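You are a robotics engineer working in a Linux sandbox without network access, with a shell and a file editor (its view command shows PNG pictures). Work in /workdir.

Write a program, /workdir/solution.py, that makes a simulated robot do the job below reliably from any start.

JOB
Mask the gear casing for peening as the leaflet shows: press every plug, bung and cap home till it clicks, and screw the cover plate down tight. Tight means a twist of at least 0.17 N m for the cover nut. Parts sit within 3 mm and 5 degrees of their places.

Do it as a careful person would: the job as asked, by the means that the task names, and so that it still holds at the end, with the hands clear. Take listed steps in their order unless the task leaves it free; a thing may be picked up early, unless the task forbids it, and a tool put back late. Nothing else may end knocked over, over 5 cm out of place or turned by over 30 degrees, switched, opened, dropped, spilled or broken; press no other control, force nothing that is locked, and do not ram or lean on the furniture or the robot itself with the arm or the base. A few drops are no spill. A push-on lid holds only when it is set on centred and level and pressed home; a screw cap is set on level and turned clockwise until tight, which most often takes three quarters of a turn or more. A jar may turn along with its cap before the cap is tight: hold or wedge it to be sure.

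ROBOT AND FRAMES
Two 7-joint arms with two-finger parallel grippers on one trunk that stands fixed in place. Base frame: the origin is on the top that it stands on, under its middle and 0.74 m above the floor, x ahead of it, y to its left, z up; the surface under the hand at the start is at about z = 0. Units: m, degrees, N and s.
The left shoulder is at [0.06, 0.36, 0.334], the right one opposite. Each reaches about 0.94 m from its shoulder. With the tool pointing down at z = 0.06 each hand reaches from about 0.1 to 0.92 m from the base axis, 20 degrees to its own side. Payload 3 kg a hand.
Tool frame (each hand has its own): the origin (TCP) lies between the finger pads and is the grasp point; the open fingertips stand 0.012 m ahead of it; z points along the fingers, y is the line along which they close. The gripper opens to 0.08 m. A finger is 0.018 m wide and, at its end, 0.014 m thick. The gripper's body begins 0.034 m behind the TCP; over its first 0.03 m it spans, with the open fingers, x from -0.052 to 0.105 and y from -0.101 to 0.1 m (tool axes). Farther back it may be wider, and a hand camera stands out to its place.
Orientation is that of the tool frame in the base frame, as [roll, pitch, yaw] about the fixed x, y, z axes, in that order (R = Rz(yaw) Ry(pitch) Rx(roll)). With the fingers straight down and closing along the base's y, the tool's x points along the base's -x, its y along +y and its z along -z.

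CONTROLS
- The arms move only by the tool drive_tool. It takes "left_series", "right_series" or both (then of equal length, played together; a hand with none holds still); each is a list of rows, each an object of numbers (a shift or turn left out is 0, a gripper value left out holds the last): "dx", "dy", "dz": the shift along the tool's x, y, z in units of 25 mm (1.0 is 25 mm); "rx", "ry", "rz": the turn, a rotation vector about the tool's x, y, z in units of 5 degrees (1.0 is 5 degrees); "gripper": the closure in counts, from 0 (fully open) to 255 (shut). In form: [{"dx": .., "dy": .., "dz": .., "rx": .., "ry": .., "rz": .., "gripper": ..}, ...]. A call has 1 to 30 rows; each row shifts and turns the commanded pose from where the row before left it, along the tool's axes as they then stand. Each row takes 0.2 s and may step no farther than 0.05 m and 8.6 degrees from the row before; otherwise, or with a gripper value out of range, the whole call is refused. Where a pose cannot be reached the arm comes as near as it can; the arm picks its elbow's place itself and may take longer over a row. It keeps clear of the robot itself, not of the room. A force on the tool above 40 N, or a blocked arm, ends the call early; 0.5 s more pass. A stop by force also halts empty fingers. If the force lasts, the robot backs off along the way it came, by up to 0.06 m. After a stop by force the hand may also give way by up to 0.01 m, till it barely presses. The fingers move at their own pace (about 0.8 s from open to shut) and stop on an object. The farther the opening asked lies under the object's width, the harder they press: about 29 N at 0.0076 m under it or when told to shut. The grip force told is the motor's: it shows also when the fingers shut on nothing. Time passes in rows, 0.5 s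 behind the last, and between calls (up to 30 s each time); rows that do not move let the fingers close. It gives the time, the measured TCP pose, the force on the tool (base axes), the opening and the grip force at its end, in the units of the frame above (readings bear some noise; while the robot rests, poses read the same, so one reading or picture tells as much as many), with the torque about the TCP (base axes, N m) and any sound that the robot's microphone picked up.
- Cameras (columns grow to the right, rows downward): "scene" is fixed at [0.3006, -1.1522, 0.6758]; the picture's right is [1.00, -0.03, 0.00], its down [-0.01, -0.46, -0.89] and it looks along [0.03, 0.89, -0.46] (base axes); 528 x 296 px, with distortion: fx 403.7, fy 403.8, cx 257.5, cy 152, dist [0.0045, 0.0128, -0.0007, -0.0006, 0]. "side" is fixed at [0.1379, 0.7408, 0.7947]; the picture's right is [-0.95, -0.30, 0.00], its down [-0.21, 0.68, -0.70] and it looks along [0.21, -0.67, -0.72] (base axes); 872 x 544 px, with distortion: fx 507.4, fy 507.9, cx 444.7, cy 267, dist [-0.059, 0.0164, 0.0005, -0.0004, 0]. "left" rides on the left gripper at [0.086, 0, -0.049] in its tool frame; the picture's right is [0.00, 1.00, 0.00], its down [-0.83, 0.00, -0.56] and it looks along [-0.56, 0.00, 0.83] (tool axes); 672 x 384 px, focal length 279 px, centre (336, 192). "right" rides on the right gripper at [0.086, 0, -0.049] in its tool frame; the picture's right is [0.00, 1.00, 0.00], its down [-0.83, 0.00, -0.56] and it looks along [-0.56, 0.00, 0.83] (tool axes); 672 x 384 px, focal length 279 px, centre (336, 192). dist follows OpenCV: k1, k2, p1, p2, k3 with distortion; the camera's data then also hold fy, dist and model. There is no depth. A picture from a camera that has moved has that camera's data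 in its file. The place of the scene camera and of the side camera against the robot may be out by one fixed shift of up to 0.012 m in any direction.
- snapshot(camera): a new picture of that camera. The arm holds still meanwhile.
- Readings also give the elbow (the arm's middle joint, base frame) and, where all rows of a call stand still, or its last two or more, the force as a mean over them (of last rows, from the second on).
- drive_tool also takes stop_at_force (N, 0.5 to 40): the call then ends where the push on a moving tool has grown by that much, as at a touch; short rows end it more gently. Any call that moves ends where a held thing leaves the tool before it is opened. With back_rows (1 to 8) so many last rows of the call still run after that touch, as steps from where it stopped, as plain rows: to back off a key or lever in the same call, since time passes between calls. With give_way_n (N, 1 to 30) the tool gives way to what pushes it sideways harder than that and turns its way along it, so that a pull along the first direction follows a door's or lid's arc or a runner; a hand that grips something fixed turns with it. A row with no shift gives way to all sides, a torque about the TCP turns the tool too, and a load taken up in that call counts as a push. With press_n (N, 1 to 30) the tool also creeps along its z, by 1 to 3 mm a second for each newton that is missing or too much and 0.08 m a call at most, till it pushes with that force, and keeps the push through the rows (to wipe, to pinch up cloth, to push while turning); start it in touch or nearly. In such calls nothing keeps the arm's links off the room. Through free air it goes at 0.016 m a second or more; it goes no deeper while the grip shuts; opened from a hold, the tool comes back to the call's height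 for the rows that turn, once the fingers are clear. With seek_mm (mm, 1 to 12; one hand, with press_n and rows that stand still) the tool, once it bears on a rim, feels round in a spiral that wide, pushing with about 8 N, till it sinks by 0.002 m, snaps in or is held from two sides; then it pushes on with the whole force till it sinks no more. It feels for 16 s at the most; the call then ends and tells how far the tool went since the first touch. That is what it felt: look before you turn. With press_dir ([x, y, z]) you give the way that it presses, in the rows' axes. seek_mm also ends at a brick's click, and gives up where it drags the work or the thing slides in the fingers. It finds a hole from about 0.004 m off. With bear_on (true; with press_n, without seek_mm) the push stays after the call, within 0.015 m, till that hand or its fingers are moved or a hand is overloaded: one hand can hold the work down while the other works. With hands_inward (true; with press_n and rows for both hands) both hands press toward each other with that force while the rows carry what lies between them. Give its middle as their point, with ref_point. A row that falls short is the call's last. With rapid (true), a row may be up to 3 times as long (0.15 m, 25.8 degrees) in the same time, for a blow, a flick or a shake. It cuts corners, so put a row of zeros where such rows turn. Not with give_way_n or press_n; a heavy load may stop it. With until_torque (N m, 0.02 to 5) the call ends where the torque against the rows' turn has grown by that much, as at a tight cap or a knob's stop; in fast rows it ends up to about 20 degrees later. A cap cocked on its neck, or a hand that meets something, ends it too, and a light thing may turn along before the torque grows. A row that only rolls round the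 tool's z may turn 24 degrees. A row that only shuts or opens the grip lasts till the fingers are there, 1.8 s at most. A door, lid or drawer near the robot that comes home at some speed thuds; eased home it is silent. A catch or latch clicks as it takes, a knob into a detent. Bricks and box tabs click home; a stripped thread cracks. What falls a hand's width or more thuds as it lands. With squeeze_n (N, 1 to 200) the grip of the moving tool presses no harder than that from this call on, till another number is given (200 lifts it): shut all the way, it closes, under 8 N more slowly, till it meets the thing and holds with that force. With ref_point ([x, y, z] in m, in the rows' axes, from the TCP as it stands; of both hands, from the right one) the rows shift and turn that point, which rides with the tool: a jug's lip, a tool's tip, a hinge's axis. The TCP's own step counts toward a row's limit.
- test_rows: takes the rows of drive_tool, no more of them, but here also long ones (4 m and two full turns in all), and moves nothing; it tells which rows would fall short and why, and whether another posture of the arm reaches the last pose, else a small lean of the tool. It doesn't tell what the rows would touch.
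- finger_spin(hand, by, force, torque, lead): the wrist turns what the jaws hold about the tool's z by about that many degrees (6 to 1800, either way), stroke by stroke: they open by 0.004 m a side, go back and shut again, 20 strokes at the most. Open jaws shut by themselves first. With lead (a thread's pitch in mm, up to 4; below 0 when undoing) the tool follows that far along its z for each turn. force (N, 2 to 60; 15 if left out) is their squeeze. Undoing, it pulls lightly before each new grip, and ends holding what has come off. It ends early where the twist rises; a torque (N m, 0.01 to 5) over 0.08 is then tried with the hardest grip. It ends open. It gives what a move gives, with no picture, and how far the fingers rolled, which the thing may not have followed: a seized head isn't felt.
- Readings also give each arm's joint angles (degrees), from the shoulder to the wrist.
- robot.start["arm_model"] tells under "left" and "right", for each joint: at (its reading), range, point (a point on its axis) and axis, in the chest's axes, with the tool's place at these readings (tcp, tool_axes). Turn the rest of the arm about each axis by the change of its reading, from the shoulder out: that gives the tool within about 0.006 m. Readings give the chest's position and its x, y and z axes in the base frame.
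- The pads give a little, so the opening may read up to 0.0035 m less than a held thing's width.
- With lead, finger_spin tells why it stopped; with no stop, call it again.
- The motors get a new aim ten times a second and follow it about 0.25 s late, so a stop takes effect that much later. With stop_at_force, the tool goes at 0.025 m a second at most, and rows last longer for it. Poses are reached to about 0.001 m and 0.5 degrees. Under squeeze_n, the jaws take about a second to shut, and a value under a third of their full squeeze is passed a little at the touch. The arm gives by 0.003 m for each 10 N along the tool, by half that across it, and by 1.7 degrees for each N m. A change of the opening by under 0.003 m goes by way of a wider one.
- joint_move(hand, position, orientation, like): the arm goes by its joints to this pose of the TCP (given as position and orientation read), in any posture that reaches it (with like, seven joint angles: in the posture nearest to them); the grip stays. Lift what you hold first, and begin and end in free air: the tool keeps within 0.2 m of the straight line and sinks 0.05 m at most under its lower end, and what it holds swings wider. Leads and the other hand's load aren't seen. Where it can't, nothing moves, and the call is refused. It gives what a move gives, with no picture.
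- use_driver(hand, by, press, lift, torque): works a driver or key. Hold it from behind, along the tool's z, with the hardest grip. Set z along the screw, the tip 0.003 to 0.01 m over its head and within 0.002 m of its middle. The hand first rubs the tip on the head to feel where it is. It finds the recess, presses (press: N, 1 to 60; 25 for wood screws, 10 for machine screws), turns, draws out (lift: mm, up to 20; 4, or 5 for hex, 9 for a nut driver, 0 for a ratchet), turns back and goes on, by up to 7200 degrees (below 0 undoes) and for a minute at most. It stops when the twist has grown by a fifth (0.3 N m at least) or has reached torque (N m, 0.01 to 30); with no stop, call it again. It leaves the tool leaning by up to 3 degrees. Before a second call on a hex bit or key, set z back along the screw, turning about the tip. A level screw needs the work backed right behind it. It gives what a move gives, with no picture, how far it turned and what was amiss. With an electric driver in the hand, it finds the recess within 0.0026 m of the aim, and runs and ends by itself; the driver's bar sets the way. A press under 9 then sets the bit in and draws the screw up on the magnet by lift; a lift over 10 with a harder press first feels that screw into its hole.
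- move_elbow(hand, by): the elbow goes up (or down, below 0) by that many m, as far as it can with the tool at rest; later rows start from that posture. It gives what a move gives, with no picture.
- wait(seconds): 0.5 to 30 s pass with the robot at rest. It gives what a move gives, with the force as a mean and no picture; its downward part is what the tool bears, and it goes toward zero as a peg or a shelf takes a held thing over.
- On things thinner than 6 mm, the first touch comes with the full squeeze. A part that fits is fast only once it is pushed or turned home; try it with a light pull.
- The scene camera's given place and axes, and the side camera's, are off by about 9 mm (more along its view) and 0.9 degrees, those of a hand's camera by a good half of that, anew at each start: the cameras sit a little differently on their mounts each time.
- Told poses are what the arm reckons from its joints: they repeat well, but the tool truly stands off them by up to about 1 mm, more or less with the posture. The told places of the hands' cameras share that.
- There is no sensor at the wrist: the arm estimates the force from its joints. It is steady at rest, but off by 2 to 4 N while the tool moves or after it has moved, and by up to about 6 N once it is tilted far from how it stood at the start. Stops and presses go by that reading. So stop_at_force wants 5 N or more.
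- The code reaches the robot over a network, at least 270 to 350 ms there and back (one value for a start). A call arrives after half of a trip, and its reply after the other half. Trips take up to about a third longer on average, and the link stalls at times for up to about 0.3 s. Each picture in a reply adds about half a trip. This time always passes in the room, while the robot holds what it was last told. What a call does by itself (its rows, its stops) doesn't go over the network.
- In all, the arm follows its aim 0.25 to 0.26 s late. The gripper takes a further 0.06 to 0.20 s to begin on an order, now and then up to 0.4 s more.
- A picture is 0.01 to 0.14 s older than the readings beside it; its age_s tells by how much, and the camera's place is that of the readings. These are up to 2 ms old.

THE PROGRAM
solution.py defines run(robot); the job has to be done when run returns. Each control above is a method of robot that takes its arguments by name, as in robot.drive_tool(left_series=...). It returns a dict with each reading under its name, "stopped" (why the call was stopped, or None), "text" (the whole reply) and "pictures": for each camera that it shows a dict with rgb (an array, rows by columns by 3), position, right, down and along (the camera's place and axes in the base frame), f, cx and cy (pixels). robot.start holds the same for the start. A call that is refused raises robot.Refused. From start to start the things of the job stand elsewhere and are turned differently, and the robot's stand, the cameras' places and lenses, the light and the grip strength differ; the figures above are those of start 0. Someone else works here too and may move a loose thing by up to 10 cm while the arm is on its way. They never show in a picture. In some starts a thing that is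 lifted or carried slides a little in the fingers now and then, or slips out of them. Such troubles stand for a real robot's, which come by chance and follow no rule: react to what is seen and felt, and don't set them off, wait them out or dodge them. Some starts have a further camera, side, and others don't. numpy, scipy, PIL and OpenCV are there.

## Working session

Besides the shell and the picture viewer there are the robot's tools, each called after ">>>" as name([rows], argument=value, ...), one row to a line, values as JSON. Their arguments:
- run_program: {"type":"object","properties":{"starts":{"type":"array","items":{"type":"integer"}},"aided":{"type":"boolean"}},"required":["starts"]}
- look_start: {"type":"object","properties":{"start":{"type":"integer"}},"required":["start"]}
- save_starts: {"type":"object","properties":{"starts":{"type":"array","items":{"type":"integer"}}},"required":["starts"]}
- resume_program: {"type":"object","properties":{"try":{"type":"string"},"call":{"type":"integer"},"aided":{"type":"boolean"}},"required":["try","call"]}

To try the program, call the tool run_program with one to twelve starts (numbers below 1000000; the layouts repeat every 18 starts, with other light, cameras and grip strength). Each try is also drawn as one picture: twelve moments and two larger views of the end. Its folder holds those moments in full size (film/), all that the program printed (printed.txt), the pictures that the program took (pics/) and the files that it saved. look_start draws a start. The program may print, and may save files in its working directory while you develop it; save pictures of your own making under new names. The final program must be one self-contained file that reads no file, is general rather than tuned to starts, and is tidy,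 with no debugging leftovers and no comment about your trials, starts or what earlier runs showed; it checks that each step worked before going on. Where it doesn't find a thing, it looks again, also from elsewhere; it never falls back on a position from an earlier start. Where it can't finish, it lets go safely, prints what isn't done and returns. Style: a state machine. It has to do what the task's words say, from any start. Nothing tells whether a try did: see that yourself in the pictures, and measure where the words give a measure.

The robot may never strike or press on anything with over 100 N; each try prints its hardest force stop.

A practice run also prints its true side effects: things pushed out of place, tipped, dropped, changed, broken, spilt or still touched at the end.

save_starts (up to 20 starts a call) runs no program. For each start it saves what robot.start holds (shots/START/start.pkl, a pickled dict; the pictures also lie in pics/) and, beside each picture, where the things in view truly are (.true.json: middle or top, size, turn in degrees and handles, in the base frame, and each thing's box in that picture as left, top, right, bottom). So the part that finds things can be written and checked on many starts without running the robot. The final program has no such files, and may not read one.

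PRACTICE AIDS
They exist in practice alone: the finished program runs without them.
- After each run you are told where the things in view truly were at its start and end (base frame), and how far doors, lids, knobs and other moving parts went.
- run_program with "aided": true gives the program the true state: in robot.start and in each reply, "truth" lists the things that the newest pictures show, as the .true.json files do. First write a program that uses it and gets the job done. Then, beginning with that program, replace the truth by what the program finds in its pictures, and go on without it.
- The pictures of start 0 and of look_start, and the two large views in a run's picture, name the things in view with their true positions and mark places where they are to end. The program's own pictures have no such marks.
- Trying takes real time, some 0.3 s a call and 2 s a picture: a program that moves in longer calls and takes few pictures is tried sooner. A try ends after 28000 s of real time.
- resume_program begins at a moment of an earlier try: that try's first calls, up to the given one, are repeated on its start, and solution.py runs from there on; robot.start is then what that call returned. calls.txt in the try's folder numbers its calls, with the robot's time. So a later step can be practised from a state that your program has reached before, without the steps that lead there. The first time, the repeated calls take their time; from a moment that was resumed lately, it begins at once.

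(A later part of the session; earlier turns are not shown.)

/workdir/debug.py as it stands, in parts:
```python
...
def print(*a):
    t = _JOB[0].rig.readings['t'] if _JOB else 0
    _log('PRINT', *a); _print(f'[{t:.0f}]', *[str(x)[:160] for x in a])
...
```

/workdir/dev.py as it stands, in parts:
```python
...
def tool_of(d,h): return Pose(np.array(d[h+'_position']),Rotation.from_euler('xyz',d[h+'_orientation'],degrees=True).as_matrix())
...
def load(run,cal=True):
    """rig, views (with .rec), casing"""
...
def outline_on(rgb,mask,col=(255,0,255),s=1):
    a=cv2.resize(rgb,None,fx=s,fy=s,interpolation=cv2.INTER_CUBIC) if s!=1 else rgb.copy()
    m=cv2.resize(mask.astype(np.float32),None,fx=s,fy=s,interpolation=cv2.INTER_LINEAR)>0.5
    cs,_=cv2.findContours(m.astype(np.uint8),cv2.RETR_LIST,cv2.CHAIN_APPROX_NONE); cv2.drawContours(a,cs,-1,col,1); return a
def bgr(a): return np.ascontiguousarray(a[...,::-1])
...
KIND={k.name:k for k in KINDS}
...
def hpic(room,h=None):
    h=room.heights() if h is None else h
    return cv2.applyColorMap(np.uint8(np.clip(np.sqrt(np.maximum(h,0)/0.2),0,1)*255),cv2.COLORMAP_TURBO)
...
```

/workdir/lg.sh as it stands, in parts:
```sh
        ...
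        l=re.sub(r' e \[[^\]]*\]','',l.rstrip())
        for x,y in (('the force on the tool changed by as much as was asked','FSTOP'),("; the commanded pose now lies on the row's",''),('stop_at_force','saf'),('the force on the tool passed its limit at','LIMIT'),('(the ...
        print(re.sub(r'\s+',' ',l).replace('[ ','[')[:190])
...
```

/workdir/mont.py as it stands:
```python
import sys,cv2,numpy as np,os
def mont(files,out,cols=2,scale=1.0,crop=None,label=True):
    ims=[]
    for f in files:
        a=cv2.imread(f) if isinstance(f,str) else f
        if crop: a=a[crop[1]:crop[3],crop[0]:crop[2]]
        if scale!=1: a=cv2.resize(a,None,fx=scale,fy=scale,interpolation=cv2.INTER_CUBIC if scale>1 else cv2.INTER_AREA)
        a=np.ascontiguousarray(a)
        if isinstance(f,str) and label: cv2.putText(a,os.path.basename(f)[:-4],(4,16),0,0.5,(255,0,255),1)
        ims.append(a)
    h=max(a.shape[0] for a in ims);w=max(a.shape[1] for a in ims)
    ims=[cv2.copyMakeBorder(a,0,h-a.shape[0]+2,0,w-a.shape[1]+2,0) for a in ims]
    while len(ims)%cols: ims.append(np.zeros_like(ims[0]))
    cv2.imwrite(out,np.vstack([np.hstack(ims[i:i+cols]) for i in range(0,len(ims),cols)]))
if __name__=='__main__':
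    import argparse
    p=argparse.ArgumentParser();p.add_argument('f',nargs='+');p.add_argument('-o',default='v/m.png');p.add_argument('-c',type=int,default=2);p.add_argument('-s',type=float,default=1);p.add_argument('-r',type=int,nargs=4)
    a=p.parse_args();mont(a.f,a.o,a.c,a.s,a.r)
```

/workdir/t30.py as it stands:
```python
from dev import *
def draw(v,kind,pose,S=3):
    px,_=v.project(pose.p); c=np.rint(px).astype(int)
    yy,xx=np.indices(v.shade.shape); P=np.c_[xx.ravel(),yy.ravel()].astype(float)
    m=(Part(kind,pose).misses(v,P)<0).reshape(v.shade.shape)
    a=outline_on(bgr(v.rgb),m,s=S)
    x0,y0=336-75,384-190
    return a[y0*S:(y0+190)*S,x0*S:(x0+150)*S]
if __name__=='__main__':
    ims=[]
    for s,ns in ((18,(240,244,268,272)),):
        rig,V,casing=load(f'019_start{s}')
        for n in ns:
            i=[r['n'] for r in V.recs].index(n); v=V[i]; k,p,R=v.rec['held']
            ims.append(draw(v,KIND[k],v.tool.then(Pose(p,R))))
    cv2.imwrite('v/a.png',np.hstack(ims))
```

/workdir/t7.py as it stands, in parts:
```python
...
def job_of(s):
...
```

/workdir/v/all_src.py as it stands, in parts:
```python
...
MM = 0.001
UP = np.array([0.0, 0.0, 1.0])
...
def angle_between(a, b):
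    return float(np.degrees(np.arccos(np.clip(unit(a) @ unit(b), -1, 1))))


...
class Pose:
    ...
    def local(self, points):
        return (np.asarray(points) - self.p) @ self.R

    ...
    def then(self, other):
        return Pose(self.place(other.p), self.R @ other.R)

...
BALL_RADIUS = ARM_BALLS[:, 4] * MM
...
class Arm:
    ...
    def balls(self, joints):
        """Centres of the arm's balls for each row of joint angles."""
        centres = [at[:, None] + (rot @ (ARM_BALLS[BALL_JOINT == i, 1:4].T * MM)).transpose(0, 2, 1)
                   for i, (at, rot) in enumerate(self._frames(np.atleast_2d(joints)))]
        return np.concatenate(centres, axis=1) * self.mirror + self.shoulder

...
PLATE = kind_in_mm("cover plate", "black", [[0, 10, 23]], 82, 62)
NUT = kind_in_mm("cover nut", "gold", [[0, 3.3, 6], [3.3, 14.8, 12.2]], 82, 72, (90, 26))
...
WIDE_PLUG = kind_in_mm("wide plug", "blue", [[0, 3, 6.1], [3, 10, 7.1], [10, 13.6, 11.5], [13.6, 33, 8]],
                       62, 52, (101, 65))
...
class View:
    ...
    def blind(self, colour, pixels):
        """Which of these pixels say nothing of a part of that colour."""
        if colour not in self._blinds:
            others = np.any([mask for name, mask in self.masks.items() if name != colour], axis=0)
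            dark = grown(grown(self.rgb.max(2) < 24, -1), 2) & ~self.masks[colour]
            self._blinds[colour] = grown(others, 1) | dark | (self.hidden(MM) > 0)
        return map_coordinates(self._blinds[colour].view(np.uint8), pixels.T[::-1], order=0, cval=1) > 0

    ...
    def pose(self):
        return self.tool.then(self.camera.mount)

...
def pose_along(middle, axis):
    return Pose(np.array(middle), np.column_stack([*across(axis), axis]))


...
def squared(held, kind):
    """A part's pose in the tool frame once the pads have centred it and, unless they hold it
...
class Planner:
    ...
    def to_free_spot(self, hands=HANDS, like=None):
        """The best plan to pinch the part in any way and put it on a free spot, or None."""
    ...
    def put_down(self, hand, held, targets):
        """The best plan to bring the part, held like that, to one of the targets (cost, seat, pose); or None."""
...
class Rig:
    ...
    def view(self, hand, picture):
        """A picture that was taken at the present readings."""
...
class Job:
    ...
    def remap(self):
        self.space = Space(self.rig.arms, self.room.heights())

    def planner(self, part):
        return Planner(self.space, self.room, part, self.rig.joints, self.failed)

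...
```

```bash
cd /workdir && sed -n 655,765p runs/024_start41/log.txt | grep -v snapshot | sed -E 's/ e \[[^]]*\]//; s/ +/ /g; s/the force on the tool changed by as much as was asked/FSTOP/' | cut -c1-215
```

```text
 small plug [439.8 529.2 16. ] t0 n7 
 wide plug [549.1 539.6 10.2] t101 n2 
CHOOSE 
 plan left wide plug [549.1 539.6 10.2] t101 -> [316.5 296.3 68.5] cost 10.9 4.0 2.3 th56 o9.0 z33.2 w8 cpu 0.2
APPROACH wide plug
 421 t1012.9 joint l [559.8 551.6 150.3] q [-29 37 3 93 14 93 18] d1 F [-0.6 0.6 -0.2] g30.4/0 
 422 t1014.5 drive4 l [561.2 553.1 65.2] q [-28 46 2 91 13 86 16] F [-0.6 0.8 0.8] g24.4/0 
 plan left wide plug [549. 539.7 10.2] t101 -> [316.5 296.3 68.5] cost 12.1 1.3 6.3 th56 o10.5 z30.2 w18 cpu 0.3
 TRUE [550. 540. 11.] tilt 101 tool est [549. 539.7 10.2]
GRIP wide plug
 424 t1018.9 drive14 l [559.8 551.3 17.9] q [-28 51 2 89 13 83 15] F [-1.9 -0.3 -1.2] g34.4/0 {'stop_at_force': 10}
 425 t1020.2 drive1 l [559.8 551.2 17.8] q [-28 51 2 89 13 83 15] F [-1.6 0. -1.5] g14.5/38 
 426 t1022.3 drive6 l [560.7 552.1 150.2] q [-28 37 2 92 14 94 17] F [-1.8 1. 0.4] g14.5/38 
 held [ 5.7 0. 16.7] lean -55.9 0.0 
 TRUE [550. 540. 143.] tilt 101 tool [ 6.3 -0.2 16.5] est 
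CARRY wide plug
 427 t1025.4 joint l [357.3 911.7 194.4] q [-79 19 20 121 -70 33 12] d2 F [-2.1 1.7 2.9] g14.5/38 
 REFUSED joint_move left it found no way there; nothing moved
 428 t1028.2 joint l [549.1 576. 96.2] q [-69 29 35 133 -88 7 10] d3 F [0.2 1.4 0.9] g14.5/38 
 REFUSED joint_move left it found no way there; nothing moved
 429 t1029.8 joint l [541.1 376.1 103.3] q [ -68 35 45 138 -102 -4 13] d3 F [-0.8 5.3 0.5] g14.5/38 
 430 t1031.1 joint l [466.7 207.4 154.2] q [ -65 39 54 145 -106 -17 7] d3 F [-1.5 2.9 -1.3] g14.5/38 
 431 t1034.2 joint l [312.8 304.1 149.8] q [-109 46 51 166 -133 -18 12] d6 F [ 0. 1. -1.4] g14.5/38 
 432 t1035.5 drive3 l [312.4 305.1 125.2] q [-108 53 46 164 -139 -14 14] F [-1. 1.2 -0.7] g14.5/38 the left forearm leant on something, up to 34 N STOP 3 (left): the arm was blocked
PRINT Halted in carry: stopped in row 3 (left hand): the arm was blocked; the commanded pose is now the measured one
RECOVER wide plug
REPLAN wide plug
 433 t1036.9 drive3 l [312.2 304. 149.8] q [-110 48 52 166 -136 -18 15] F [-0.9 0.9 -1.1] g14.5/38 
CARRY wide plug
 434 t1038.1 drive3 l [311.3 304.2 144.1] q [-110 49 50 166 -136 -17 14] F [-0.8 2.7 0.4] g14.5/38 the left forearm leant on something, up to 4 N STOP 2 (left): the arm was blocked (arm near the robot's body)
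PRINT Halted in carry: stopped in row 2 (left hand): the arm was blocked (arm near the robot's body); the commanded pose is now the measured one
RECOVER wide plug
REPLAN wide plug
 435 t1039.3 drive2 l [310.7 305.6 149.8] q [-110 47 51 166 -135 -18 14] F [-1.7 1.5 -0.1] g14.5/38 
CARRY wide plug
 436 t1040.5 drive3 l [311.3 305.7 144.1] q [-110 48 50 166 -135 -17 13] F [-1. 2.9 0.4] g14.5/38 the left forearm leant on something, up to 6 N STOP 2 (left): the arm was blocked (arm near the robot's body)
PRINT Halted in carry: stopped in row 2 (left hand): the arm was blocked (arm near the robot's body); the commanded pose is now the measured one
RECOVER wide plug
REPLAN wide plug
 437 t1041.8 drive2 l [311.3 305.9 149.8] q [-110 47 51 166 -134 -18 13] F [-0.4 2. 0.2] g14.5/38 
CARRY wide plug
 438 t1043.2 drive3 l [311.6 305.4 107.8] q [-106 56 44 162 -142 -12 15] F [-2.4 2.7 1.4] g14.5/38 
 in_hand True
 held [ 5.8 0. 17.3] lean -55.6 -0.0 shift [0. 0. 0.]
 TRUE [318. 295. 92.] tilt 3 tool [ 6.2 0.3 19. ] est 
SET wide plug
 440 t1046.4 drive15 l [311. 306.1 89.7] q [-105 59 41 160 -144 -11 14] F [-2. 3.3 0.7] g14.5/38 {'stop_at_force': 18} STOP 10 (left): the arm was blocked (arm near the robot's body)
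 441 t1047.6 drive2 l [311. 305.9 92.6] q [-105 59 41 160 -143 -11 14] F [-2.1 3.8 0.2] g14.5/38 
 442 t1048.9 drive10 l [310.9 306.2 91.6] q [-105 59 41 160 -143 -11 14] F [-1.3 2.5 -0.3] g14.5/37 {'press_n': 12, 'seek_mm': 3} STOP 3 (left): the arm was blocked (arm near the robot's body)
PRINT The wide plug didn't go onto its seat.
 TRUE [317. 296. 76.] tilt 1 tool [ 6.3 0.2 18.6] est 
REPLAN wide plug
 443 t1050.6 drive4 l [310.7 305.4 149.9] q [-110 46 52 166 -136 -18 16] F [-1.3 3.2 -2.2] g14.5/38 
CARRY wide plug
 444 t1051.8 drive3 l [310.6 305.6 143. ] q [-109 47 50 165 -136 -17 15] F [-1.8 1.2 -2.3] g14.5/38 STOP 2 (left): the arm was blocked (arm near the robot's body)
PRINT Halted in carry: stopped in row 2 (left hand): the arm was blocked (arm near the robot's body); the commanded pose is now the measured one
RECOVER wide plug
REPLAN wide plug
 445 t1053.1 drive2 l [310.9 305.7 150.2] q [-110 46 52 166 -135 -18 16] F [-0.8 1.8 -2.9] g14.5/38 
CARRY wide plug
 446 t1054.3 drive3 l [310.7 306.3 137.9] q [-108 48 49 165 -136 -17 14] F [-1.6 2.3 -0.2] g14.5/37 STOP 2 (left): the arm was blocked (arm near the robot's body)
PRINT Halted in carry: stopped in row 2 (left hand): the arm was blocked (arm near the robot's body); the commanded pose is now the measured one
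RECOVER wide plug
REPLAN wide plug
 447 t1055.6 drive2 l [310.7 306.4 150.2] q [-109 45 52 166 -134 -19 14] F [-2.2 2.8 -2. ] g14.5/38 
CARRY wide plug
 448 t1056.7 joint l [311.5 305.4 150.4] q [-110 45 52 166 -134 -18 14] d4 F [-3.2 1.7 -0.9] g14.5/38 
 449 t1058.5 drive3 l [311.3 305.6 107.8] q [-106 55 44 162 -141 -12 14] F [-0.8 1.6 2.1] g14.5/38 
 in_hand True
PRINT The wide plug has shifted in the fingers.
 held [ 1.6 -0. 20.7] lean -40.9 0.2 shift [0. 0. 0.]
 TRUE [317. 296. 92.] tilt 1 tool [ 6.7 0.1 18.2] est 
REPLAN wide plug
 451 t1060.5 drive3 l [311.5 305.9 150.4] q [-110 46 53 166 -136 -18 16] F [-0.6 3.1 -0.6] g14.5/38 
CARRY wide plug
 452 t1063.5 joint l [480.6 490.9 134.1] q [-91 15 58 150 -91 4 -24] d4 F [-0.4 3.5 0.9] g14.5/38 
 REFUSED joint_move left it found no way there; nothing moved
 453 t1067.1 joint l [420.3 482.2 101.6] q [-49 5 33 153 -35 36 -95] d1 F [1.3 1.8 0.7] g14.5/38 
 454 t1070.0 joint l [326.1 302.8 149.5] q [ -8 -5 9 156 22 68 -165] d0 F [-1.4 0.4 0.3] g14.5/38 
 455 t1072.2 drive3 l [327.4 302.4 110.6] q [ -8 2 9 155 22 61 -167] F [-0.5 2.4 -0.6] g14.5/38 
 in_hand True
 held [ 1.9 -0.1 22.1] lean -42.6 0.3 shift [0. 0. 0.]
 TRUE [321. 299. 92.] tilt 14 tool [ 6.7 -0.3 18.8] est 
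SET wide plug
 457 t1075.3 drive15 l [329.3 303.4 96.7] q [ -8 6 8 154 22 60 -168] F [-1.3 1.4 2.8] g14.5/38 {'stop_at_force': 18} STOP 9 (left): FSTOP; the commanded pose now lies on the row's line, as far along as the tool got
 458 t1076.5 drive2 l [328.1 303.2 98.9] q [ -8 6 8 154 22 61 -168] F [-2. 1.1 -0.6] g14.5/38 
 459 t1094.2 drive10 l [329.3 304.6 94.8] q [ -9 7 8 154 23 60 -167] F [-5.5 2.2 8.5] g14.5/38 {'press_n': 12, 'seek_mm': 3} the left went: [0.001, 0.0013, -0.0013]
PRINT The wide plug didn't go onto its seat.
 TRUE [321. 299. 78.] tilt 1 tool [ 4.1 0.3 19.1] est 
REPLAN wide plug
 460 t1095.9 drive4 l [328.2 301.9 147.4] q [ -9 -3 8 154 22 69 -165] F [-0.4 0.9 -0.4] g14.5/37 
CARRY wide plug
 461 t1098.4 joint l [320.3 309.3 149.9] q [ -60 -23 53 166 59 72 -161] d4 F [-0.9 -0.1 -1.3] g14.5/38 
 462 t1099.9 drive3 l [320.1 309.7 110.9] q [ -64 -9 58 166 58 58 -163] F [-1. 1.2 -0.9] g14.5/38 
 in_hand True
 held [ 2.5 -0.1 24.3] lean -41.9 0.3 shift [0. 0. 0.]
 TRUE [318. 300. 92.] tilt 1 tool [ 5.6 0.5 20.6] est 
SET wide plug
 464 t1103.0 drive15 l [320.7 310.8 97.9] q [ -65 -4 58 166 57 53 -163] F [-1.8 1. 0.3] g14.5/38 {'stop_at_force': 18} STOP 9 (left): FSTOP; the commanded pose now lies on the row's line, as far along as the tool go
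 465 t1104.3 drive2 l [319.9 309.7 100.4] q [ -64 -6 58 166 58 54 -163] F [-0.9 1.2 -0.8] g14.5/39 
 466 t1121.9 drive10 l [320.9 308.9 95.8] q [ -62 -3 56 166 57 52 -163] F [-3.4 4. 9.3] g14.5/38 {'press_n': 12, 'seek_mm': 3} the left went: [0.0008, -0.0008, -0.002]
PRINT The wide plug didn't go onto its seat.
 TRUE [319. 300. 78.] tilt 4 tool [ 5.2 0.4 19.3] est 
REPLAN wide plug
 467 t1123.7 drive4 l [319.5 308.3 148.7] q [ -56 -23 50 167 60 70 -160] F [-1.6 2.6 0.1] g14.5/37 
PRINT Halted in replan: there is no place to put the part down
```

```bash
cd /workdir && python3 - <<'P'
import pickle,numpy as np
np.set_printoptions(suppress=True,precision=3,linewidth=150)
s=pickle.load(open('runs/024_start41/start.pkl','rb'))
print(np.array(s['arm_model']['left']['range']).T); print(np.array(s['arm_model']['right']['range']).T)
P
ls runs/024_start41 runs/024_start41/film
```

```text
[[-164.  -99. -164.    6. -164.  -33. -209.]
 [ 164.   99.  164.  174.  164.  179.  119.]]
[[-164.  -99. -164.    6. -164.  -33. -209.]
 [ 164.   99.  164.  174.  164.  179.  119.]]
runs/024_start41:
cal.pkl
calls.txt
film
film.png
log.txt
pics
printed.txt
solution.py
start.pkl
views.pkl

runs/024_start41/film:
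00_0s.png
01_31s.png
02_78s.png
03_135s.png
04_206s.png
05_265s.png
06_369s.png
07_466s.png
08_673s.png
09_846s.png
10_1098s.png
11_1169s.png
```

```bash
cd /workdir && cat > t35.py <<'P'
from dev import *
import re
rig,V,casing=load('024_start41')
def parts(hand,q):
    arm=rig.arms[hand]; b=arm.balls(np.array(q,float))[0]
    f=arm.foot
    d=np.linalg.norm(b[8:,None]-f[:,:3],axis=-1)-BALL_RADIUS[8:,None]-f[:,3]
    i,j=np.unravel_index(d.argmin(),d.shape)
    e=np.linalg.norm(b[16:,None]-b[:7],axis=-1)-BALL_RADIUS[16:,None]-BALL_RADIUS[:7]
    k,l=np.unravel_index(e.argmin(),e.shape)
    return 'foot %.0f b%d f%d at %s | col %.0f b%d c%d'%(d.min()*1000,i+8,j,np.round((b[i+8]-arm.shoulder*[1,1,0])*1000),e.min()*1000,k+16,l)
if __name__=='__main__':
  for q in ([-109,46,51,166,-133,-18,12],[-108,53,46,164,-139,-14,14],[-110,49,50,166,-136,-17,14],[-106,56,44,162,-142,-12,15],[-105,59,41,160,-144,-11,14],[-64,-9,58,166,58,58,-163]):
    print(q,parts('left',q))
P
python3 t35.py; grep -l "near the robot\|leant" runs/*/log.txt; grep -h "near the robot\|leant" runs/01[5-9]*/log.txt runs/02*/log.txt | grep -v PRINT | sed -E 's/ e \[[^]]*\]//; s/ +/ /g' | cut -c1-200
```

```text
[-109, 46, 51, 166, -133, -18, 12] foot 44 b18 f2 at [ 89. 115. 179.] | col 31 b21 c4
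[-108, 53, 46, 164, -139, -14, 14] foot 32 b18 f2 at [ 85. 113. 152.] | col 32 b18 c0
[-110, 49, 50, 166, -136, -17, 14] foot 37 b18 f2 at [ 86. 112. 171.] | col 29 b21 c4
[-106, 56, 44, 162, -142, -12, 15] foot 33 b18 f2 at [ 90. 115. 138.] | col 39 b18 c0
[-105, 59, 41, 160, -144, -11, 14] foot 31 b18 f2 at [ 88. 117. 121.] | col 43 b18 c0
[-64, -9, 58, 166, 58, 58, -163] foot 110 b30 f2 at [193.   6. 150.] | col 90 b20 c4
runs/024_start41/log.txt
 432 t1035.5 drive3 l [312.4 305.1 125.2] q [-108 53 46 164 -139 -14 14] F [-1. 1.2 -0.7] g14.5/38 the left forearm leant on something, up to 34 N STOP 3 (left): the arm was blocked
 434 t1038.1 drive3 l [311.3 304.2 144.1] q [-110 49 50 166 -136 -17 14] F [-0.8 2.7 0.4] g14.5/38 the left forearm leant on something, up to 4 N STOP 2 (left): the arm was blocked (arm near the robot
 436 t1040.5 drive3 l [311.3 305.7 144.1] q [-110 48 50 166 -135 -17 13] F [-1. 2.9 0.4] g14.5/38 the left forearm leant on something, up to 6 N STOP 2 (left): the arm was blocked (arm near the robot'
 440 t1046.4 drive15 l [311. 306.1 89.7] q [-105 59 41 160 -144 -11 14] F [-2. 3.3 0.7] g14.5/38 {'stop_at_force': 18} STOP 10 (left): the arm was blocked (arm near the robot's body)
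 442 t1048.9 drive10 l [310.9 306.2 91.6] q [-105 59 41 160 -143 -11 14] F [-1.3 2.5 -0.3] g14.5/37 {'press_n': 12, 'seek_mm': 3} STOP 3 (left): the arm was blocked (arm near the robot's body)
 444 t1051.8 drive3 l [310.6 305.6 143. ] q [-109 47 50 165 -136 -17 15] F [-1.8 1.2 -2.3] g14.5/38 STOP 2 (left): the arm was blocked (arm near the robot's body)
 446 t1054.3 drive3 l [310.7 306.3 137.9] q [-108 48 49 165 -136 -17 14] F [-1.6 2.3 -0.2] g14.5/37 STOP 2 (left): the arm was blocked (arm near the robot's body)
```

```bash
cd /workdir && cat > t36.py <<'P'
from t7 import *
J=job_of(5); r=J.room; J.remap()
for p in r.loose: print(p.kind.name,np.round(p.pose.p*1000),round(p.tilt))
# upside-down nut
nut=min((p for p in r.loose if p.kind is NUT),key=lambda p:np.linalg.norm(p.pose.p[:2]-[.394,-.302]))
r.loose=[p for p in r.loose if p.kind is not PLATE]
nut.pose=pose_along([.327,-.287,.0114],-UP)
P=J.planner(nut)
t=time.time()
print([(round(c,1),np.round(x.p*1000),round(angle_between(x.R[:,2],UP))) for c,_,x in P.free_spots],time.time()-t)
t=time.time(); pl=P.to_free_spot(); print(pl and pl.cost,time.time()-t)
cv2.imwrite('v/a.png',cv2.resize(hpic(r),None,fx=0.8,fy=0.8))
w=[p for p in r.loose if p.kind is WIDE_PLUG and p.tilt>45][0]; r.loose.remove(w)
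w.pose=pose_along([.549,.5397,.0102],w.axis)
P=J.planner(w)
print([(round(c,1),np.round(x.p*1000),round(angle_between(x.R[:,2],UP))) for c,_,x in P.free_spots],time.time()-t)
a=np.radians(-41.9)
held=squared(pose_along(np.array([2.5,0,24.3])*MM,np.array([np.sin(a),0,-np.cos(a)])),WIDE_PLUG)
pl=P.put_down('left',held,P.free_spots); print(pl and pl.cost)
P
OMP_NUM_THREADS=1 python3 t36.py
```

```text
small plug [170. 263.   7.] 96
small plug [218. 268.  11.] 109
stud cap [466. 256.  11.] 2
stud cap [512.  25.  11.] 0
stud cap [146. -89.  11.] 1
large bung [165.   5.  16.] 0
wide plug [472. 351.  10.] 101
small plug [202. 340.  16.] 0
cover nut [503.  66.   7.] 1
wide plug [482. 497.  16.] 1
small bung [ 444. -196.   20.] 0
stud cap [ 294. -250.   15.] 1
cover nut [ 394. -302.    7.] 2
small plug [236. 506.  16.] 0
small plug [269. 589.  16.] 0
small plug [440. 529.  16.] 0
cover plate [ 305. -117.    9.] 0
[(np.float64(0.0), array([ 420., -370.,    8.]), 0), (np.float64(0.0), array([580., 430.,   8.]), 0), (np.float64(1.2), array([ 420., -370.,   13.]), 90), (np.float64(1.3), array([ 420., -370.,   13.]), 90), (np.float64(1.6), array([ 420., -370.,   13.]), 90), (np.float64(1.8), array([580., 430.,  13.]), 90), (np.float64(1.9), array([580., 430.,  13.]), 90), (np.float64(2.0), array([ 420., -370.,   13.]), 90), (np.float64(2.7), array([ 420., -370.,   13.]), 90), (np.float64(2.9), array([ 420., -370.,   13.]), 90), (np.float64(3.1), array([ 420., -370.,   13.]), 90), (np.float64(3.1), array([580., 430.,  13.]), 90), (np.float64(3.3), array([580., 430.,  13.]), 90), (np.float64(3.5), array([580., 430.,  13.]), 90), (np.float64(3.8), array([580., 430.,  13.]), 90), (np.float64(4.9), array([ 420., -370.,   13.]), 90), (np.float64(7.4), array([580., 430.,  13.]), 90), (np.float64(21.8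), array([580., 430.,  13.]), 90)] 8.287898063659668
None 2.6960442066192627
[(np.float64(0.0), array([ 420., -370.,   17.]), 0), (np.float64(0.1), array([580., 430.,  17.]), 0), (np.float64(3.9), array([580., 430.,  12.]), 101), (np.float64(4.0), array([580., 430.,  12.]), 101), (np.float64(4.9), array([ 420., -370.,   12.]), 101), (np.float64(4.9), array([ 420., -370.,   12.]), 101), (np.float64(5.2), array([580., 430.,  12.]), 101), (np.float64(5.2), array([ 420., -370.,   12.]), 101), (np.float64(5.3), array([ 420., -370.,   12.]), 101), (np.float64(5.4), array([ 420., -370.,   12.]), 101), (np.float64(5.5), array([ 420., -370.,   12.]), 101), (np.float64(6.6), array([580., 430.,  12.]), 101), (np.float64(7.6), array([ 420., -370.,   12.]), 101), (np.float64(22.1), array([580., 430.,  12.]), 101), (np.float64(22.1), array([580., 430.,  12.]), 101), (np.float64(22.1), array([580., 430.,  12.]), 101), (np.float64(22.1), array([580., 430.,  12.]), 101), (np.float64(22.1), array([ 420., -370.,   12.]), 101)] 9.464025259017944
None
```

```bash
cd /workdir && cat > t37.py <<'P'
from dev import *
# list carry views: before, after, truth
def cases():
  for s in range(30,42):
    recs=pickle.load(open(f'runs/024_start{s}/views.pkl','rb'))
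    for i,r in enumerate(recs):
        if r['state']=='carry' and 'held' in r:
            T=r['readings']['truth']; T=T['things'] if isinstance(T,dict) else T
            tool=tool_of(r['readings'],r['hand'])
            c=[x for x in T if x['name']==r['part']]
            if not c: continue
            x=min(c,key=lambda x:np.linalg.norm(np.array(x['centre'])-tool.p))
            if np.linalg.norm(np.array(x['centre'])-tool.p)>0.05: continue
            yield s,i,r,tool,x
def lean(R): return np.degrees(np.arctan2(R[0,2],-R[2,2]))
if __name__=='__main__':
  n=0;E=[]
  for s,i,r,tool,x in cases():
    tp=tool.local(x['centre'])*1000; b=r['before']; a=r['held'][1:]
    eb=b[0]*1000-tp; ea=a[0]*1000-tp; n+=1
    tb=angle_between(tool.R@b[1][:,2],UP); ta=angle_between(tool.R@a[1][:,2],UP)
    E.append(np.r_[eb,ea])
    if max(np.linalg.norm(eb[[0,2]]),np.linalg.norm(ea[[0,2]]))>2.6 or abs(ta-x['tilt'])>4 or abs(tb-x['tilt'])>4:
        print(s,r['n'],r['part'][:11].ljust(11),'true',np.round(tp,1),'eb',np.round(eb,1),'ea',np.round(ea,1),'lean %.0f>%.0f'%(lean(b[1]),lean(a[1])),'tilt b%.0f a%.0f T%s'%(tb,ta,x['tilt']))
  E=np.array(E);print(n,np.median(E,0),np.median(abs(E-np.median(E,0)),0))
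P
python3 t37.py
```

```text
30 58 cover plate true [ 1.9 -0.3  9.2] eb [-1.7  0.3  1.1] ea [-2.5  0.3  1.9] lean 0>1 tilt b0 a1 T1
30 338 stud cap    true [ 3.7 -0.2  7.6] eb [-3.3  0.2  1.2] ea [-3.2  0.3  2.6] lean -80>-80 tilt b90 a91 T93
30 404 small plug  true [ 3.   0.3 14.6] eb [-0.8 -0.3  1.2] ea [-0.8 -0.4  2.9] lean -49>-49 tilt b0 a0 T1
31 379 stud cap    true [-1.6  0.5 10.9] eb [ 2.5 -0.5 -0.9] ea [ 2.2 -0.4 -1.3] lean 63>60 tilt b0 a3 T0
32 75 cover plate true [ 1.7 -0.6 13.4] eb [-2.   0.6 -2.8] ea [-1.7  0.1  1.3] lean 0>1 tilt b0 a1 T1
32 282 large bung  true [ 1.  -0.4 18. ] eb [-1.   0.4 -5.2] ea [-1.   0.4  1.2] lean -0>0 tilt b0 a0 T1
34 297 wide plug   true [ 2.8 -0.3  9.5] eb [-1.2  0.3  2.4] ea [-1.5  0.4  2.6] lean 0>1 tilt b0 a1 T3
37 353 wide plug   true [ 1.2 -1.1 11.5] eb [-1.8  1.1  1.3] ea [-1.9  1.   1.9] lean 0>0 tilt b0 a0 T1
38 100 cover plate true [-3.5  0.  12.1] eb [-0.2 -0.   0.4] ea [-0.9 -0.   0.7] lean 5>6 tilt b0 a1 T5
38 282 small bung  true [-1.3 -0.2 15.9] eb [ 0.4  0.2 -3.2] ea [ 0.6  0.1 -0.1] lean 0>-0 tilt b0 a0 T1
39 306 wide plug   true [ 0.3  0.6 11.4] eb [-0.1 -0.6  1.4] ea [-3.2 -0.7  6.6] lean 0>14 tilt b0 a15 T1
39 310 wide plug   true [ 0.4  0.3 11.9] eb [-3.3 -0.3  6.2] ea [-3.2 -0.4  3.6] lean 14>3 tilt b0 a12 T16
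39 314 wide plug   true [ 0.9  0.5 11.8] eb [-3.7 -0.6  3.7] ea [-3.9 -0.5  6.2] lean 3>5 tilt b0 a3 T4
40 359 small plug  true [-8.5 -0.4 14.1] eb [0.1 0.4 0.1] ea [0.1 0.4 2.3] lean 70>62 tilt b0 a8 T1
40 363 small plug  true [-8.2 -0.6 13.9] eb [-0.2  0.5  2.5] ea [-0.2  0.5  1.8] lean 62>64 tilt b0 a1 T7
41 373 large bung  true [-0.4 -0.8 11.5] eb [0.1 0.8 0.4] ea [0.  0.8 3. ] lean -0>-0 tilt b0 a0 T0
41 450 wide plug   true [ 6.7  0.1 18.2] eb [-0.9 -0.1 -0.9] ea [-5.  -0.2  2.5] lean -56>-41 tilt b0 a14 T1
41 456 wide plug   true [ 6.7 -0.3 18.8] eb [-5.1  0.2  1.9] ea [-4.8  0.2  3.3] lean -41>-43 tilt b0 a2 T14
41 463 wide plug   true [ 5.6  0.5 20.6] eb [-3.6 -0.6  1.5] ea [-3.1 -0.6  3.7] lean -43>-42 tilt b0 a1 T1
206 [-0.09  0.08  0.37 -0.31  0.06  0.74] [0.38 0.3  0.47 0.42 0.29 0.42]
```

```bash
cd /workdir && grep -h "  plan " runs/024_start*/log.txt runs/019_start*/log.txt | awk '{for(i=1;i<=NF;i++) if($i=="cost"){c=$(i+1);p=$(i+2);q=$(i+3)}; if(c>7.5||p>4.5||q>3.2) print}' | sed -E 's/ +/ /g' | cut -c1-150 | head -50; for s in 30 31 32 33 34 35 36 37 38 39 40; do echo "$s: $(grep -c . runs/024_start$s/printed.txt)"; cut -c1-100 runs/024_start$s/printed.txt; done
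```

```text
 plan right stud cap [ 135.6 -264.1 10.2] t1 -> [219.5 -17.4 67. ] cost 11.0 4.8 1.5 th56 o7.5 z24.1 w8 cpu 1.4
 plan left stud cap [417.5 525.7 6.9] t92 -> [360. 92.6 67. ] cost 9.0 2.9 2.3 th56 o9.0 z15.1 w8 cpu 0.4
 plan right stud cap [ 135.5 -264. 10.1] t1 -> [219.5 -17.4 67. ] cost 11.4 5.5 1.5 th56 o6.0 z25.6 w8 cpu 0.7
 plan right stud cap [ 135.5 -264. 10.1] t1 -> [219.5 -17.4 67. ] cost 10.5 5.0 1.1 th56 o6.0 z25.6 w8 cpu 0.4
 plan right cover plate [160.5 126.5 3.7] t1 -> [ 470. -420. 5.5] cost 12.2 10.1 1.4 th16 o4.3 z18.9 w10 cpu 7.6
 plan right cover plate [160.9 126.5 3.6] t1 -> [ 470. -420. 5.5] cost 11.9 9.5 1.8 th4 o0.7 z17.5 w10 cpu 1.7
 plan right small plug [209.5 228.2 7.7] t96 -> [ 420. -370. 8.2] cost 10.5 2.2 1.7 th86 o8.5 z12.8 w16 cpu 21.4
 plan right small plug [209.5 228.2 7.7] t96 -> [ 420. -370. 8.2] cost 10.4 2.0 1.7 th86 o8.5 z12.7 w16 cpu 15.0
 plan left small plug [ 420.3 -369.9 8.1] t98 -> [268.1 296.3 68.5] cost 9.4 2.3 2.1 th70 o10.5 z28.7 w14 cpu 0.4
 plan left small plug [ 419.9 -369.7 7.4] t97 -> [268.1 296.3 68.5] cost 8.8 1.8 2.0 th70 o10.5 z28.7 w14 cpu 0.5
 plan left stud cap [ 272.2 -120.7 7.1] t86 -> [420. 550. 8.] cost 8.8 1.3 1.8 th101 o8.0 z14.4 w23 cpu 19.4
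 plan left stud cap [418.7 549. 7.9] t89 -> [269.5 142.3 67. ] cost 11.6 3.8 4.0 th56 o9.0 z15.1 w18 cpu 0.8
 plan left stud cap [418.8 549.4 8.1] t92 -> [269.5 142.3 67. ] cost 11.5 3.7 4.1 th56 o9.0 z15.1 w18 cpu 0.4
 plan right wide plug [240.6 406.3 10. ] t103 -> [ 420. -420. 11.5] cost 8.0 1.9 0.9 th128 o3.9 z5.6 w28 cpu 23.4
 plan right wide plug [240.7 405.8 10.5] t102 -> [ 420. -420. 11.5] cost 8.3 2.1 0.6 th132 o7.0 z1.9 w26 cpu 12.0
 plan left wide plug [ 421.2 -420.2 10.5] t102 -> [362.8 246.5 68.5] cost 8.3 2.3 1.2 th63 o10.5 z30.2 w18 cpu 0.5
 plan left wide plug [ 421.4 -420.1 10.5] t102 -> [362.8 246.5 68.5] cost 7.8 1.9 1.1 th63 o10.5 z30.2 w18 cpu 0.8
 plan right stud cap [ 509.8 -104.2 7.1] t88 -> [269.6 192.8 67. ] cost 9.1 1.5 3.6 th70 o9.0 z13.6 w10 cpu 0.8
 plan right small plug [209.7 169. 7.7] t97 -> [413.1 -7.4 68.5] cost 10.7 4.0 1.6 th63 o10.5 z30.2 w8 cpu 0.3
 plan right small plug [209.7 169.1 7.5] t97 -> [413.1 -7.4 68.5] cost 10.1 3.7 1.4 th63 o10.5 z30.2 w8 cpu 0.4
 plan left small plug [212.1 5.9 7.7] t97 -> [420. 440. 8.2] cost 9.2 3.9 1.3 th87 o6.4 z10.7 w16 cpu 11.5
 plan left small plug [212.2 5.9 7.7] t98 -> [420. 440. 8.2] cost 8.7 2.8 1.6 th93 o8.6 z9.9 w20 cpu 7.3
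 plan left cover plate [364.1 28.2 7.8] t0 -> [500. 720. 5.5] cost 10.0 9.0 0.4 th7 o2.8 z17.7 w8 cpu 1.8
 plan left wide plug [ 419.3 -269.8 10.7] t104 -> [317.1 395.9 68.5] cost 9.3 1.3 3.6 th56 o10.5 z30.2 w14 cpu 0.2
 plan left wide plug [ 419.2 -269.8 10.6] t102 -> [317.1 395.9 68.5] cost 8.8 1.2 3.5 th56 o9.0 z31.7 w14 cpu 0.2
 plan left wide plug [286.5 239.7 69.8] t121 -> [490. 510. 11.5] cost 8.1 1.7 0.7 th76 o5.7 z1.3 w22 cpu 8.0
 plan left wide plug [468.6 416.7 10.4] t101 -> [267.6 245.7 68.5] cost 8.5 1.0 3.0 th56 o9.0 z33.2 w14 cpu 0.2
 plan left wide plug [468.4 416.9 10.5] t101 -> [267.6 245.7 68.5] cost 8.5 0.8 3.2 th56 o9.0 z33.2 w14 cpu 0.3
 plan left cover nut [423.8 44. 7. ] t2 -> [324.6 126.2 79.4] cost 7.7 3.0 1.0 th7 o6.0 z21.4 w8 cpu 0.8
 plan left wide plug [549.1 539.6 10.2] t101 -> [316.5 296.3 68.5] cost 10.9 4.0 2.3 th56 o9.0 z33.2 w8 cpu 0.2
 plan left wide plug [549. 539.7 10.2] t101 -> [316.5 296.3 68.5] cost 12.1 1.3 6.3 th56 o10.5 z30.2 w18 cpu 0.3
 plan left wide plug [ 420. -270.4 10.9] t104 -> [316.8 396. 68.5] cost 9.4 1.8 3.6 th56 o9.0 z30.2 w10 cpu 0.3
 plan left wide plug [ 419.8 -270.5 10.5] t102 -> [316.8 396. 68.5] cost 8.5 1.1 3.5 th56 o9.0 z30.2 w14 cpu 0.5
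 plan left wide plug [539.8 430. 10.6] t102 -> [316.8 295.7 68.5] cost 7.7 0.9 2.3 th56 o9.0 z33.2 w14 cpu 0.4
 plan left wide plug [539.9 430. 10.7] t102 -> [316.8 295.7 68.5] cost 7.7 0.6 2.6 th56 o9.0 z33.2 w14 cpu 0.6
 plan right small plug [217.7 267.5 10.5] t107 -> [ 420. -370. 8.2] cost 10.7 1.9 2.9 th101 o6.8 z16.1 w16 cpu 21.5
 plan right small plug [217.7 267.5 10.5] t107 -> [ 420. -370. 8.2] cost 10.2 1.4 3.4 th101 o6.8 z16.1 w16 cpu 15.8
 plan right small plug [ 420.1 -370.5 8. ] t96 -> [265.9 189.6 68.5] cost 7.9 1.0 1.8 th70 o10.5 z28.7 w18 cpu 0.5
 plan left cover plate [ 443.9 -295.6 8.5] t1 -> [440. 470. 5.5] cost 7.8 4.8 2.3 th7 o6.3 z17.9 w14 cpu 3.8
 plan right small plug [200.5 199.7 7.3] t95 -> [ 420. -470. 8.2] cost 7.6 2.0 0.7 th80 o7.4 z10.0 w20 cpu 13.6
 plan right small plug [200.5 199.5 7.4] t96 -> [ 420. -470. 8.2] cost 7.9 1.3 1.1 th81 o6.7 z6.3 w20 cpu 9.3
 plan right small plug [ 420.2 -470.2 7.5] t95 -> [265.7 90.1 68.5] cost 7.7 1.0 1.9 th49 o10.5 z31.7 w14 cpu 0.5
 plan right small plug [ 420.3 -470.2 7.4] t95 -> [265.7 90.1 68.5] cost 7.6 0.6 2.2 th49 o10.5 z31.7 w14 cpu 0.5
 plan left wide plug [238.7 437.6 10. ] t100 -> [550. 380. 11.5] cost 9.2 3.9 0.9 th125 o6.1 z13.9 w26 cpu 20.2
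 plan left wide plug [238.7 437.5 10.1] t100 -> [550. 380. 11.5] cost 8.8 3.4 0.8 th125 o6.1 z13.9 w26 cpu 8.8
 plan right small plug [276.1 255.5 11.2] t114 -> [ 420. -570. 8.2] cost 8.9 1.4 1.7 th94 o7.7 z22.0 w24 cpu 14.9
 plan right small plug [276.1 255.3 11.2] t115 -> [ 420. -570. 8.2] cost 8.0 0.8 1.7 th95 o7.8 z22.0 w24 cpu 10.9
 plan right small plug [ 516.1 -375.3 7.4] t96 -> [ 267.1 -158. 68.5] cost 14.2 6.4 3.5 th49 o10.5 z27.2 w8 cpu 0.3
 plan right small plug [ 516.5 -375.4 7.5] t96 -> [ 267.1 -158. 68.5] cost 13.3 5.1 3.8 th56 o10.5 z28.7 w8 cpu 0.5
30: 3
[771] The stud cap doesn't lie as planned.
[1244] The casing is masked.
tilts smallpl:3
31: 9
[148] The fingers didn't get down to the cover plate.
[325] The cover nut has shifted in the fingers.
[332] The cover nut has shifted in the fingers.
[340] The cover nut has shifted in the fingers.
[345] The cover nut has shifted in the fingers.
[356] The cover nut has shifted in the fingers.
[364] The cover nut has shifted in the fingers.
[1308] The casing is masked.
tilts 
32: 6
[183] The cover plate has shifted in the fingers.
[530] Halted in carry: stopped in row 3 (right hand): the held thing left the tool; the commanded po
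[532] The small bung has left the fingers.
[652] The large bung has shifted in the fingers.
[1309] The casing is masked.
tilts 
33: 2
[1095] The casing is masked.
tilts 
34: 3
[843] The stud cap doesn't lie as planned.
[1312] The casing is masked.
tilts smallpl:2
35: 2
[1137] The casing is masked.
tilts smallpl:2
36: 2
[1106] The casing is masked.
tilts 
37: 4
[177] The cover nut doesn't lie as planned.
[504] The cover nut has shifted in the fingers.
[1488] The casing is masked.
tilts 
38: 8
[148] Halted in carry: stopped (right hand): the held thing left the tool; the commanded pose is now
[148] The cover plate has left the fingers.
[624] The small bung doesn't lie as planned.
[654] The small bung has shifted in the fingers.
[1176] Halted in carry: stopped in row 1 (left hand): the held thing left the tool; the commanded po
[1176] The small plug has left the fingers.
[1459] The casing is masked.
tilts 
39: 7
[205] The cover nut has left the fingers.
[725] The wide plug has shifted in the fingers.
[730] The wide plug has shifted in the fingers.
[742] The wide plug didn't stay on its seat.
[916] The wide plug has left the fingers.
[1443] The casing is masked.
tilts wideplu:2
40: 3
[922] The small plug has shifted in the fingers.
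[1152] The casing is masked.
tilts 
```

```bash
cd /workdir && cat > t38.py <<'P'
from t30 import *
ims=[]
for s,ns in ((39,(306,)),(41,(439,450)),(40,(359,)),(30,(338,))):
    rig,V,casing=load(f'024_start{s}')
    for n in ns:
        i=[r['n'] for r in V.recs].index(n); v=V[i]; k,p,R=v.rec['held']
        a=draw(v,KIND[k],v.tool.then(Pose(*v.rec['before'])),2); b=draw(v,KIND[k],v.tool.then(Pose(p,R)),2)
        ims.append(np.vstack([a,b]))
cv2.imwrite('v/a.png',np.hstack(ims))
P
python3 t38.py
```

```text
(no output)
```

View /workdir/v/a.png

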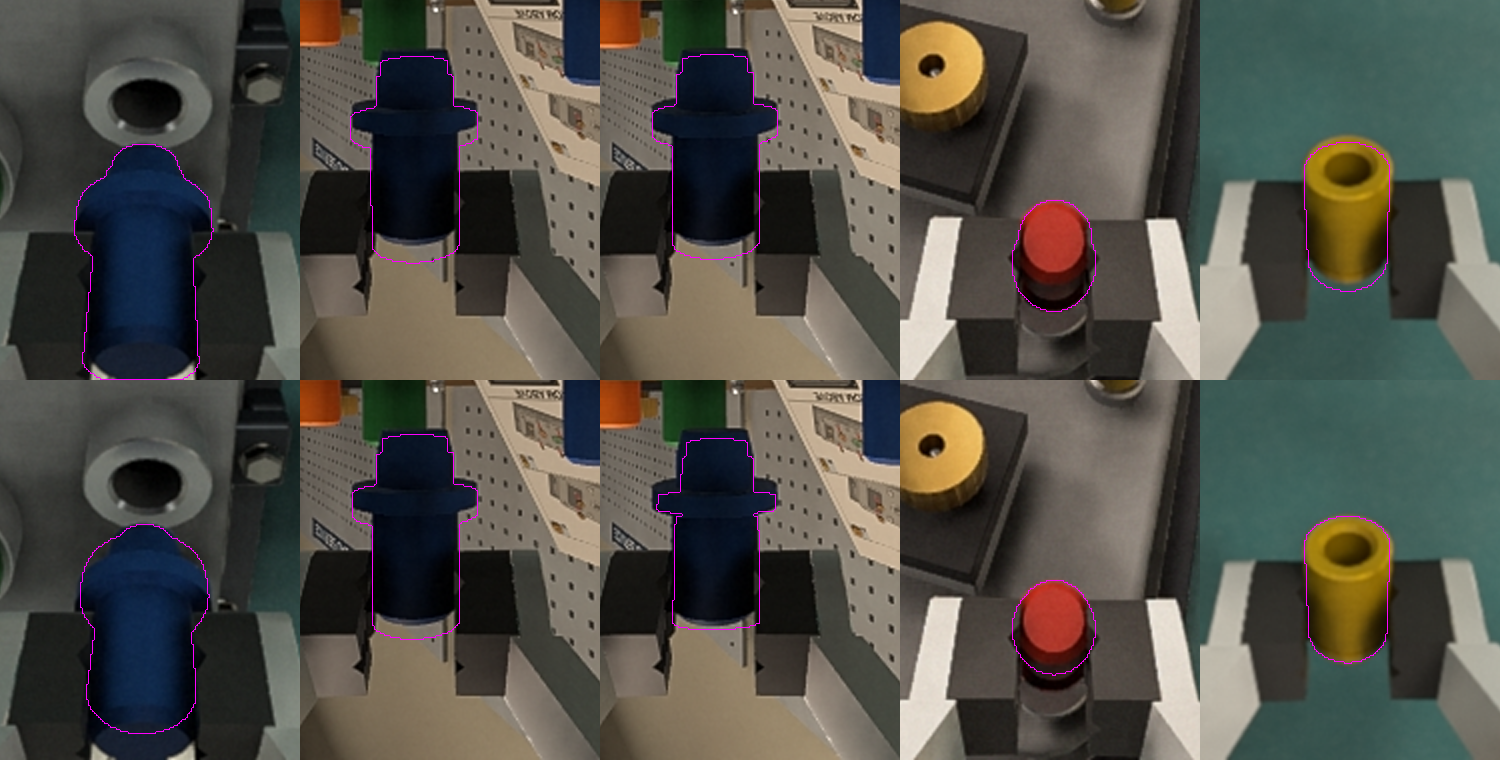

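```bash
cd /workdir && cat > t38.py <<'P'
from t30 import *
ims=[]
for s,ns in ((39,(306,)),(41,(450,373)),(40,(359,)),(30,(404,))):
    rig,V,casing=load(f'024_start{s}')
    for n in ns:
        i=[r['n'] for r in V.recs].index(n); v=V[i]; k,p,R=v.rec['held']; col=KIND[k].colour
        v.blind(col,np.zeros((1,2)))
        a=np.uint8(255*(v.rgb/255.)**0.6)
        b=outline_on(bgr(a),v.masks[col],s=2); b=outline_on(b,cv2.resize(v._blinds[col].view(np.uint8),None,fx=2,fy=2),(0,255,255))
        x0,y0=336-75,384-190
        ims.append(b[y0*2:(y0+190)*2,x0*2:(x0+150)*2])
        if s==39: print(v.rgb[372:380:2,330],v.camera.balance)
        if s==40: print(v.rgb[335:352:2,336],v.camera.balance)
cv2.imwrite('v/a.png',np.hstack(ims))
P
python3 t38.py
```

```text
[[25 32 47]
 [24 32 48]
 [24 31 48]
 [27 35 51]] [1.1  1.   0.98]
[[71 23 18]
 [43 23 20]
 [38 24 23]
 [46 29 25]
 [45 29 26]
 [11  0  0]
 [10  0  0]
 [52 35 31]
 [73 61 57]] [0.97 1.   1.  ]
```

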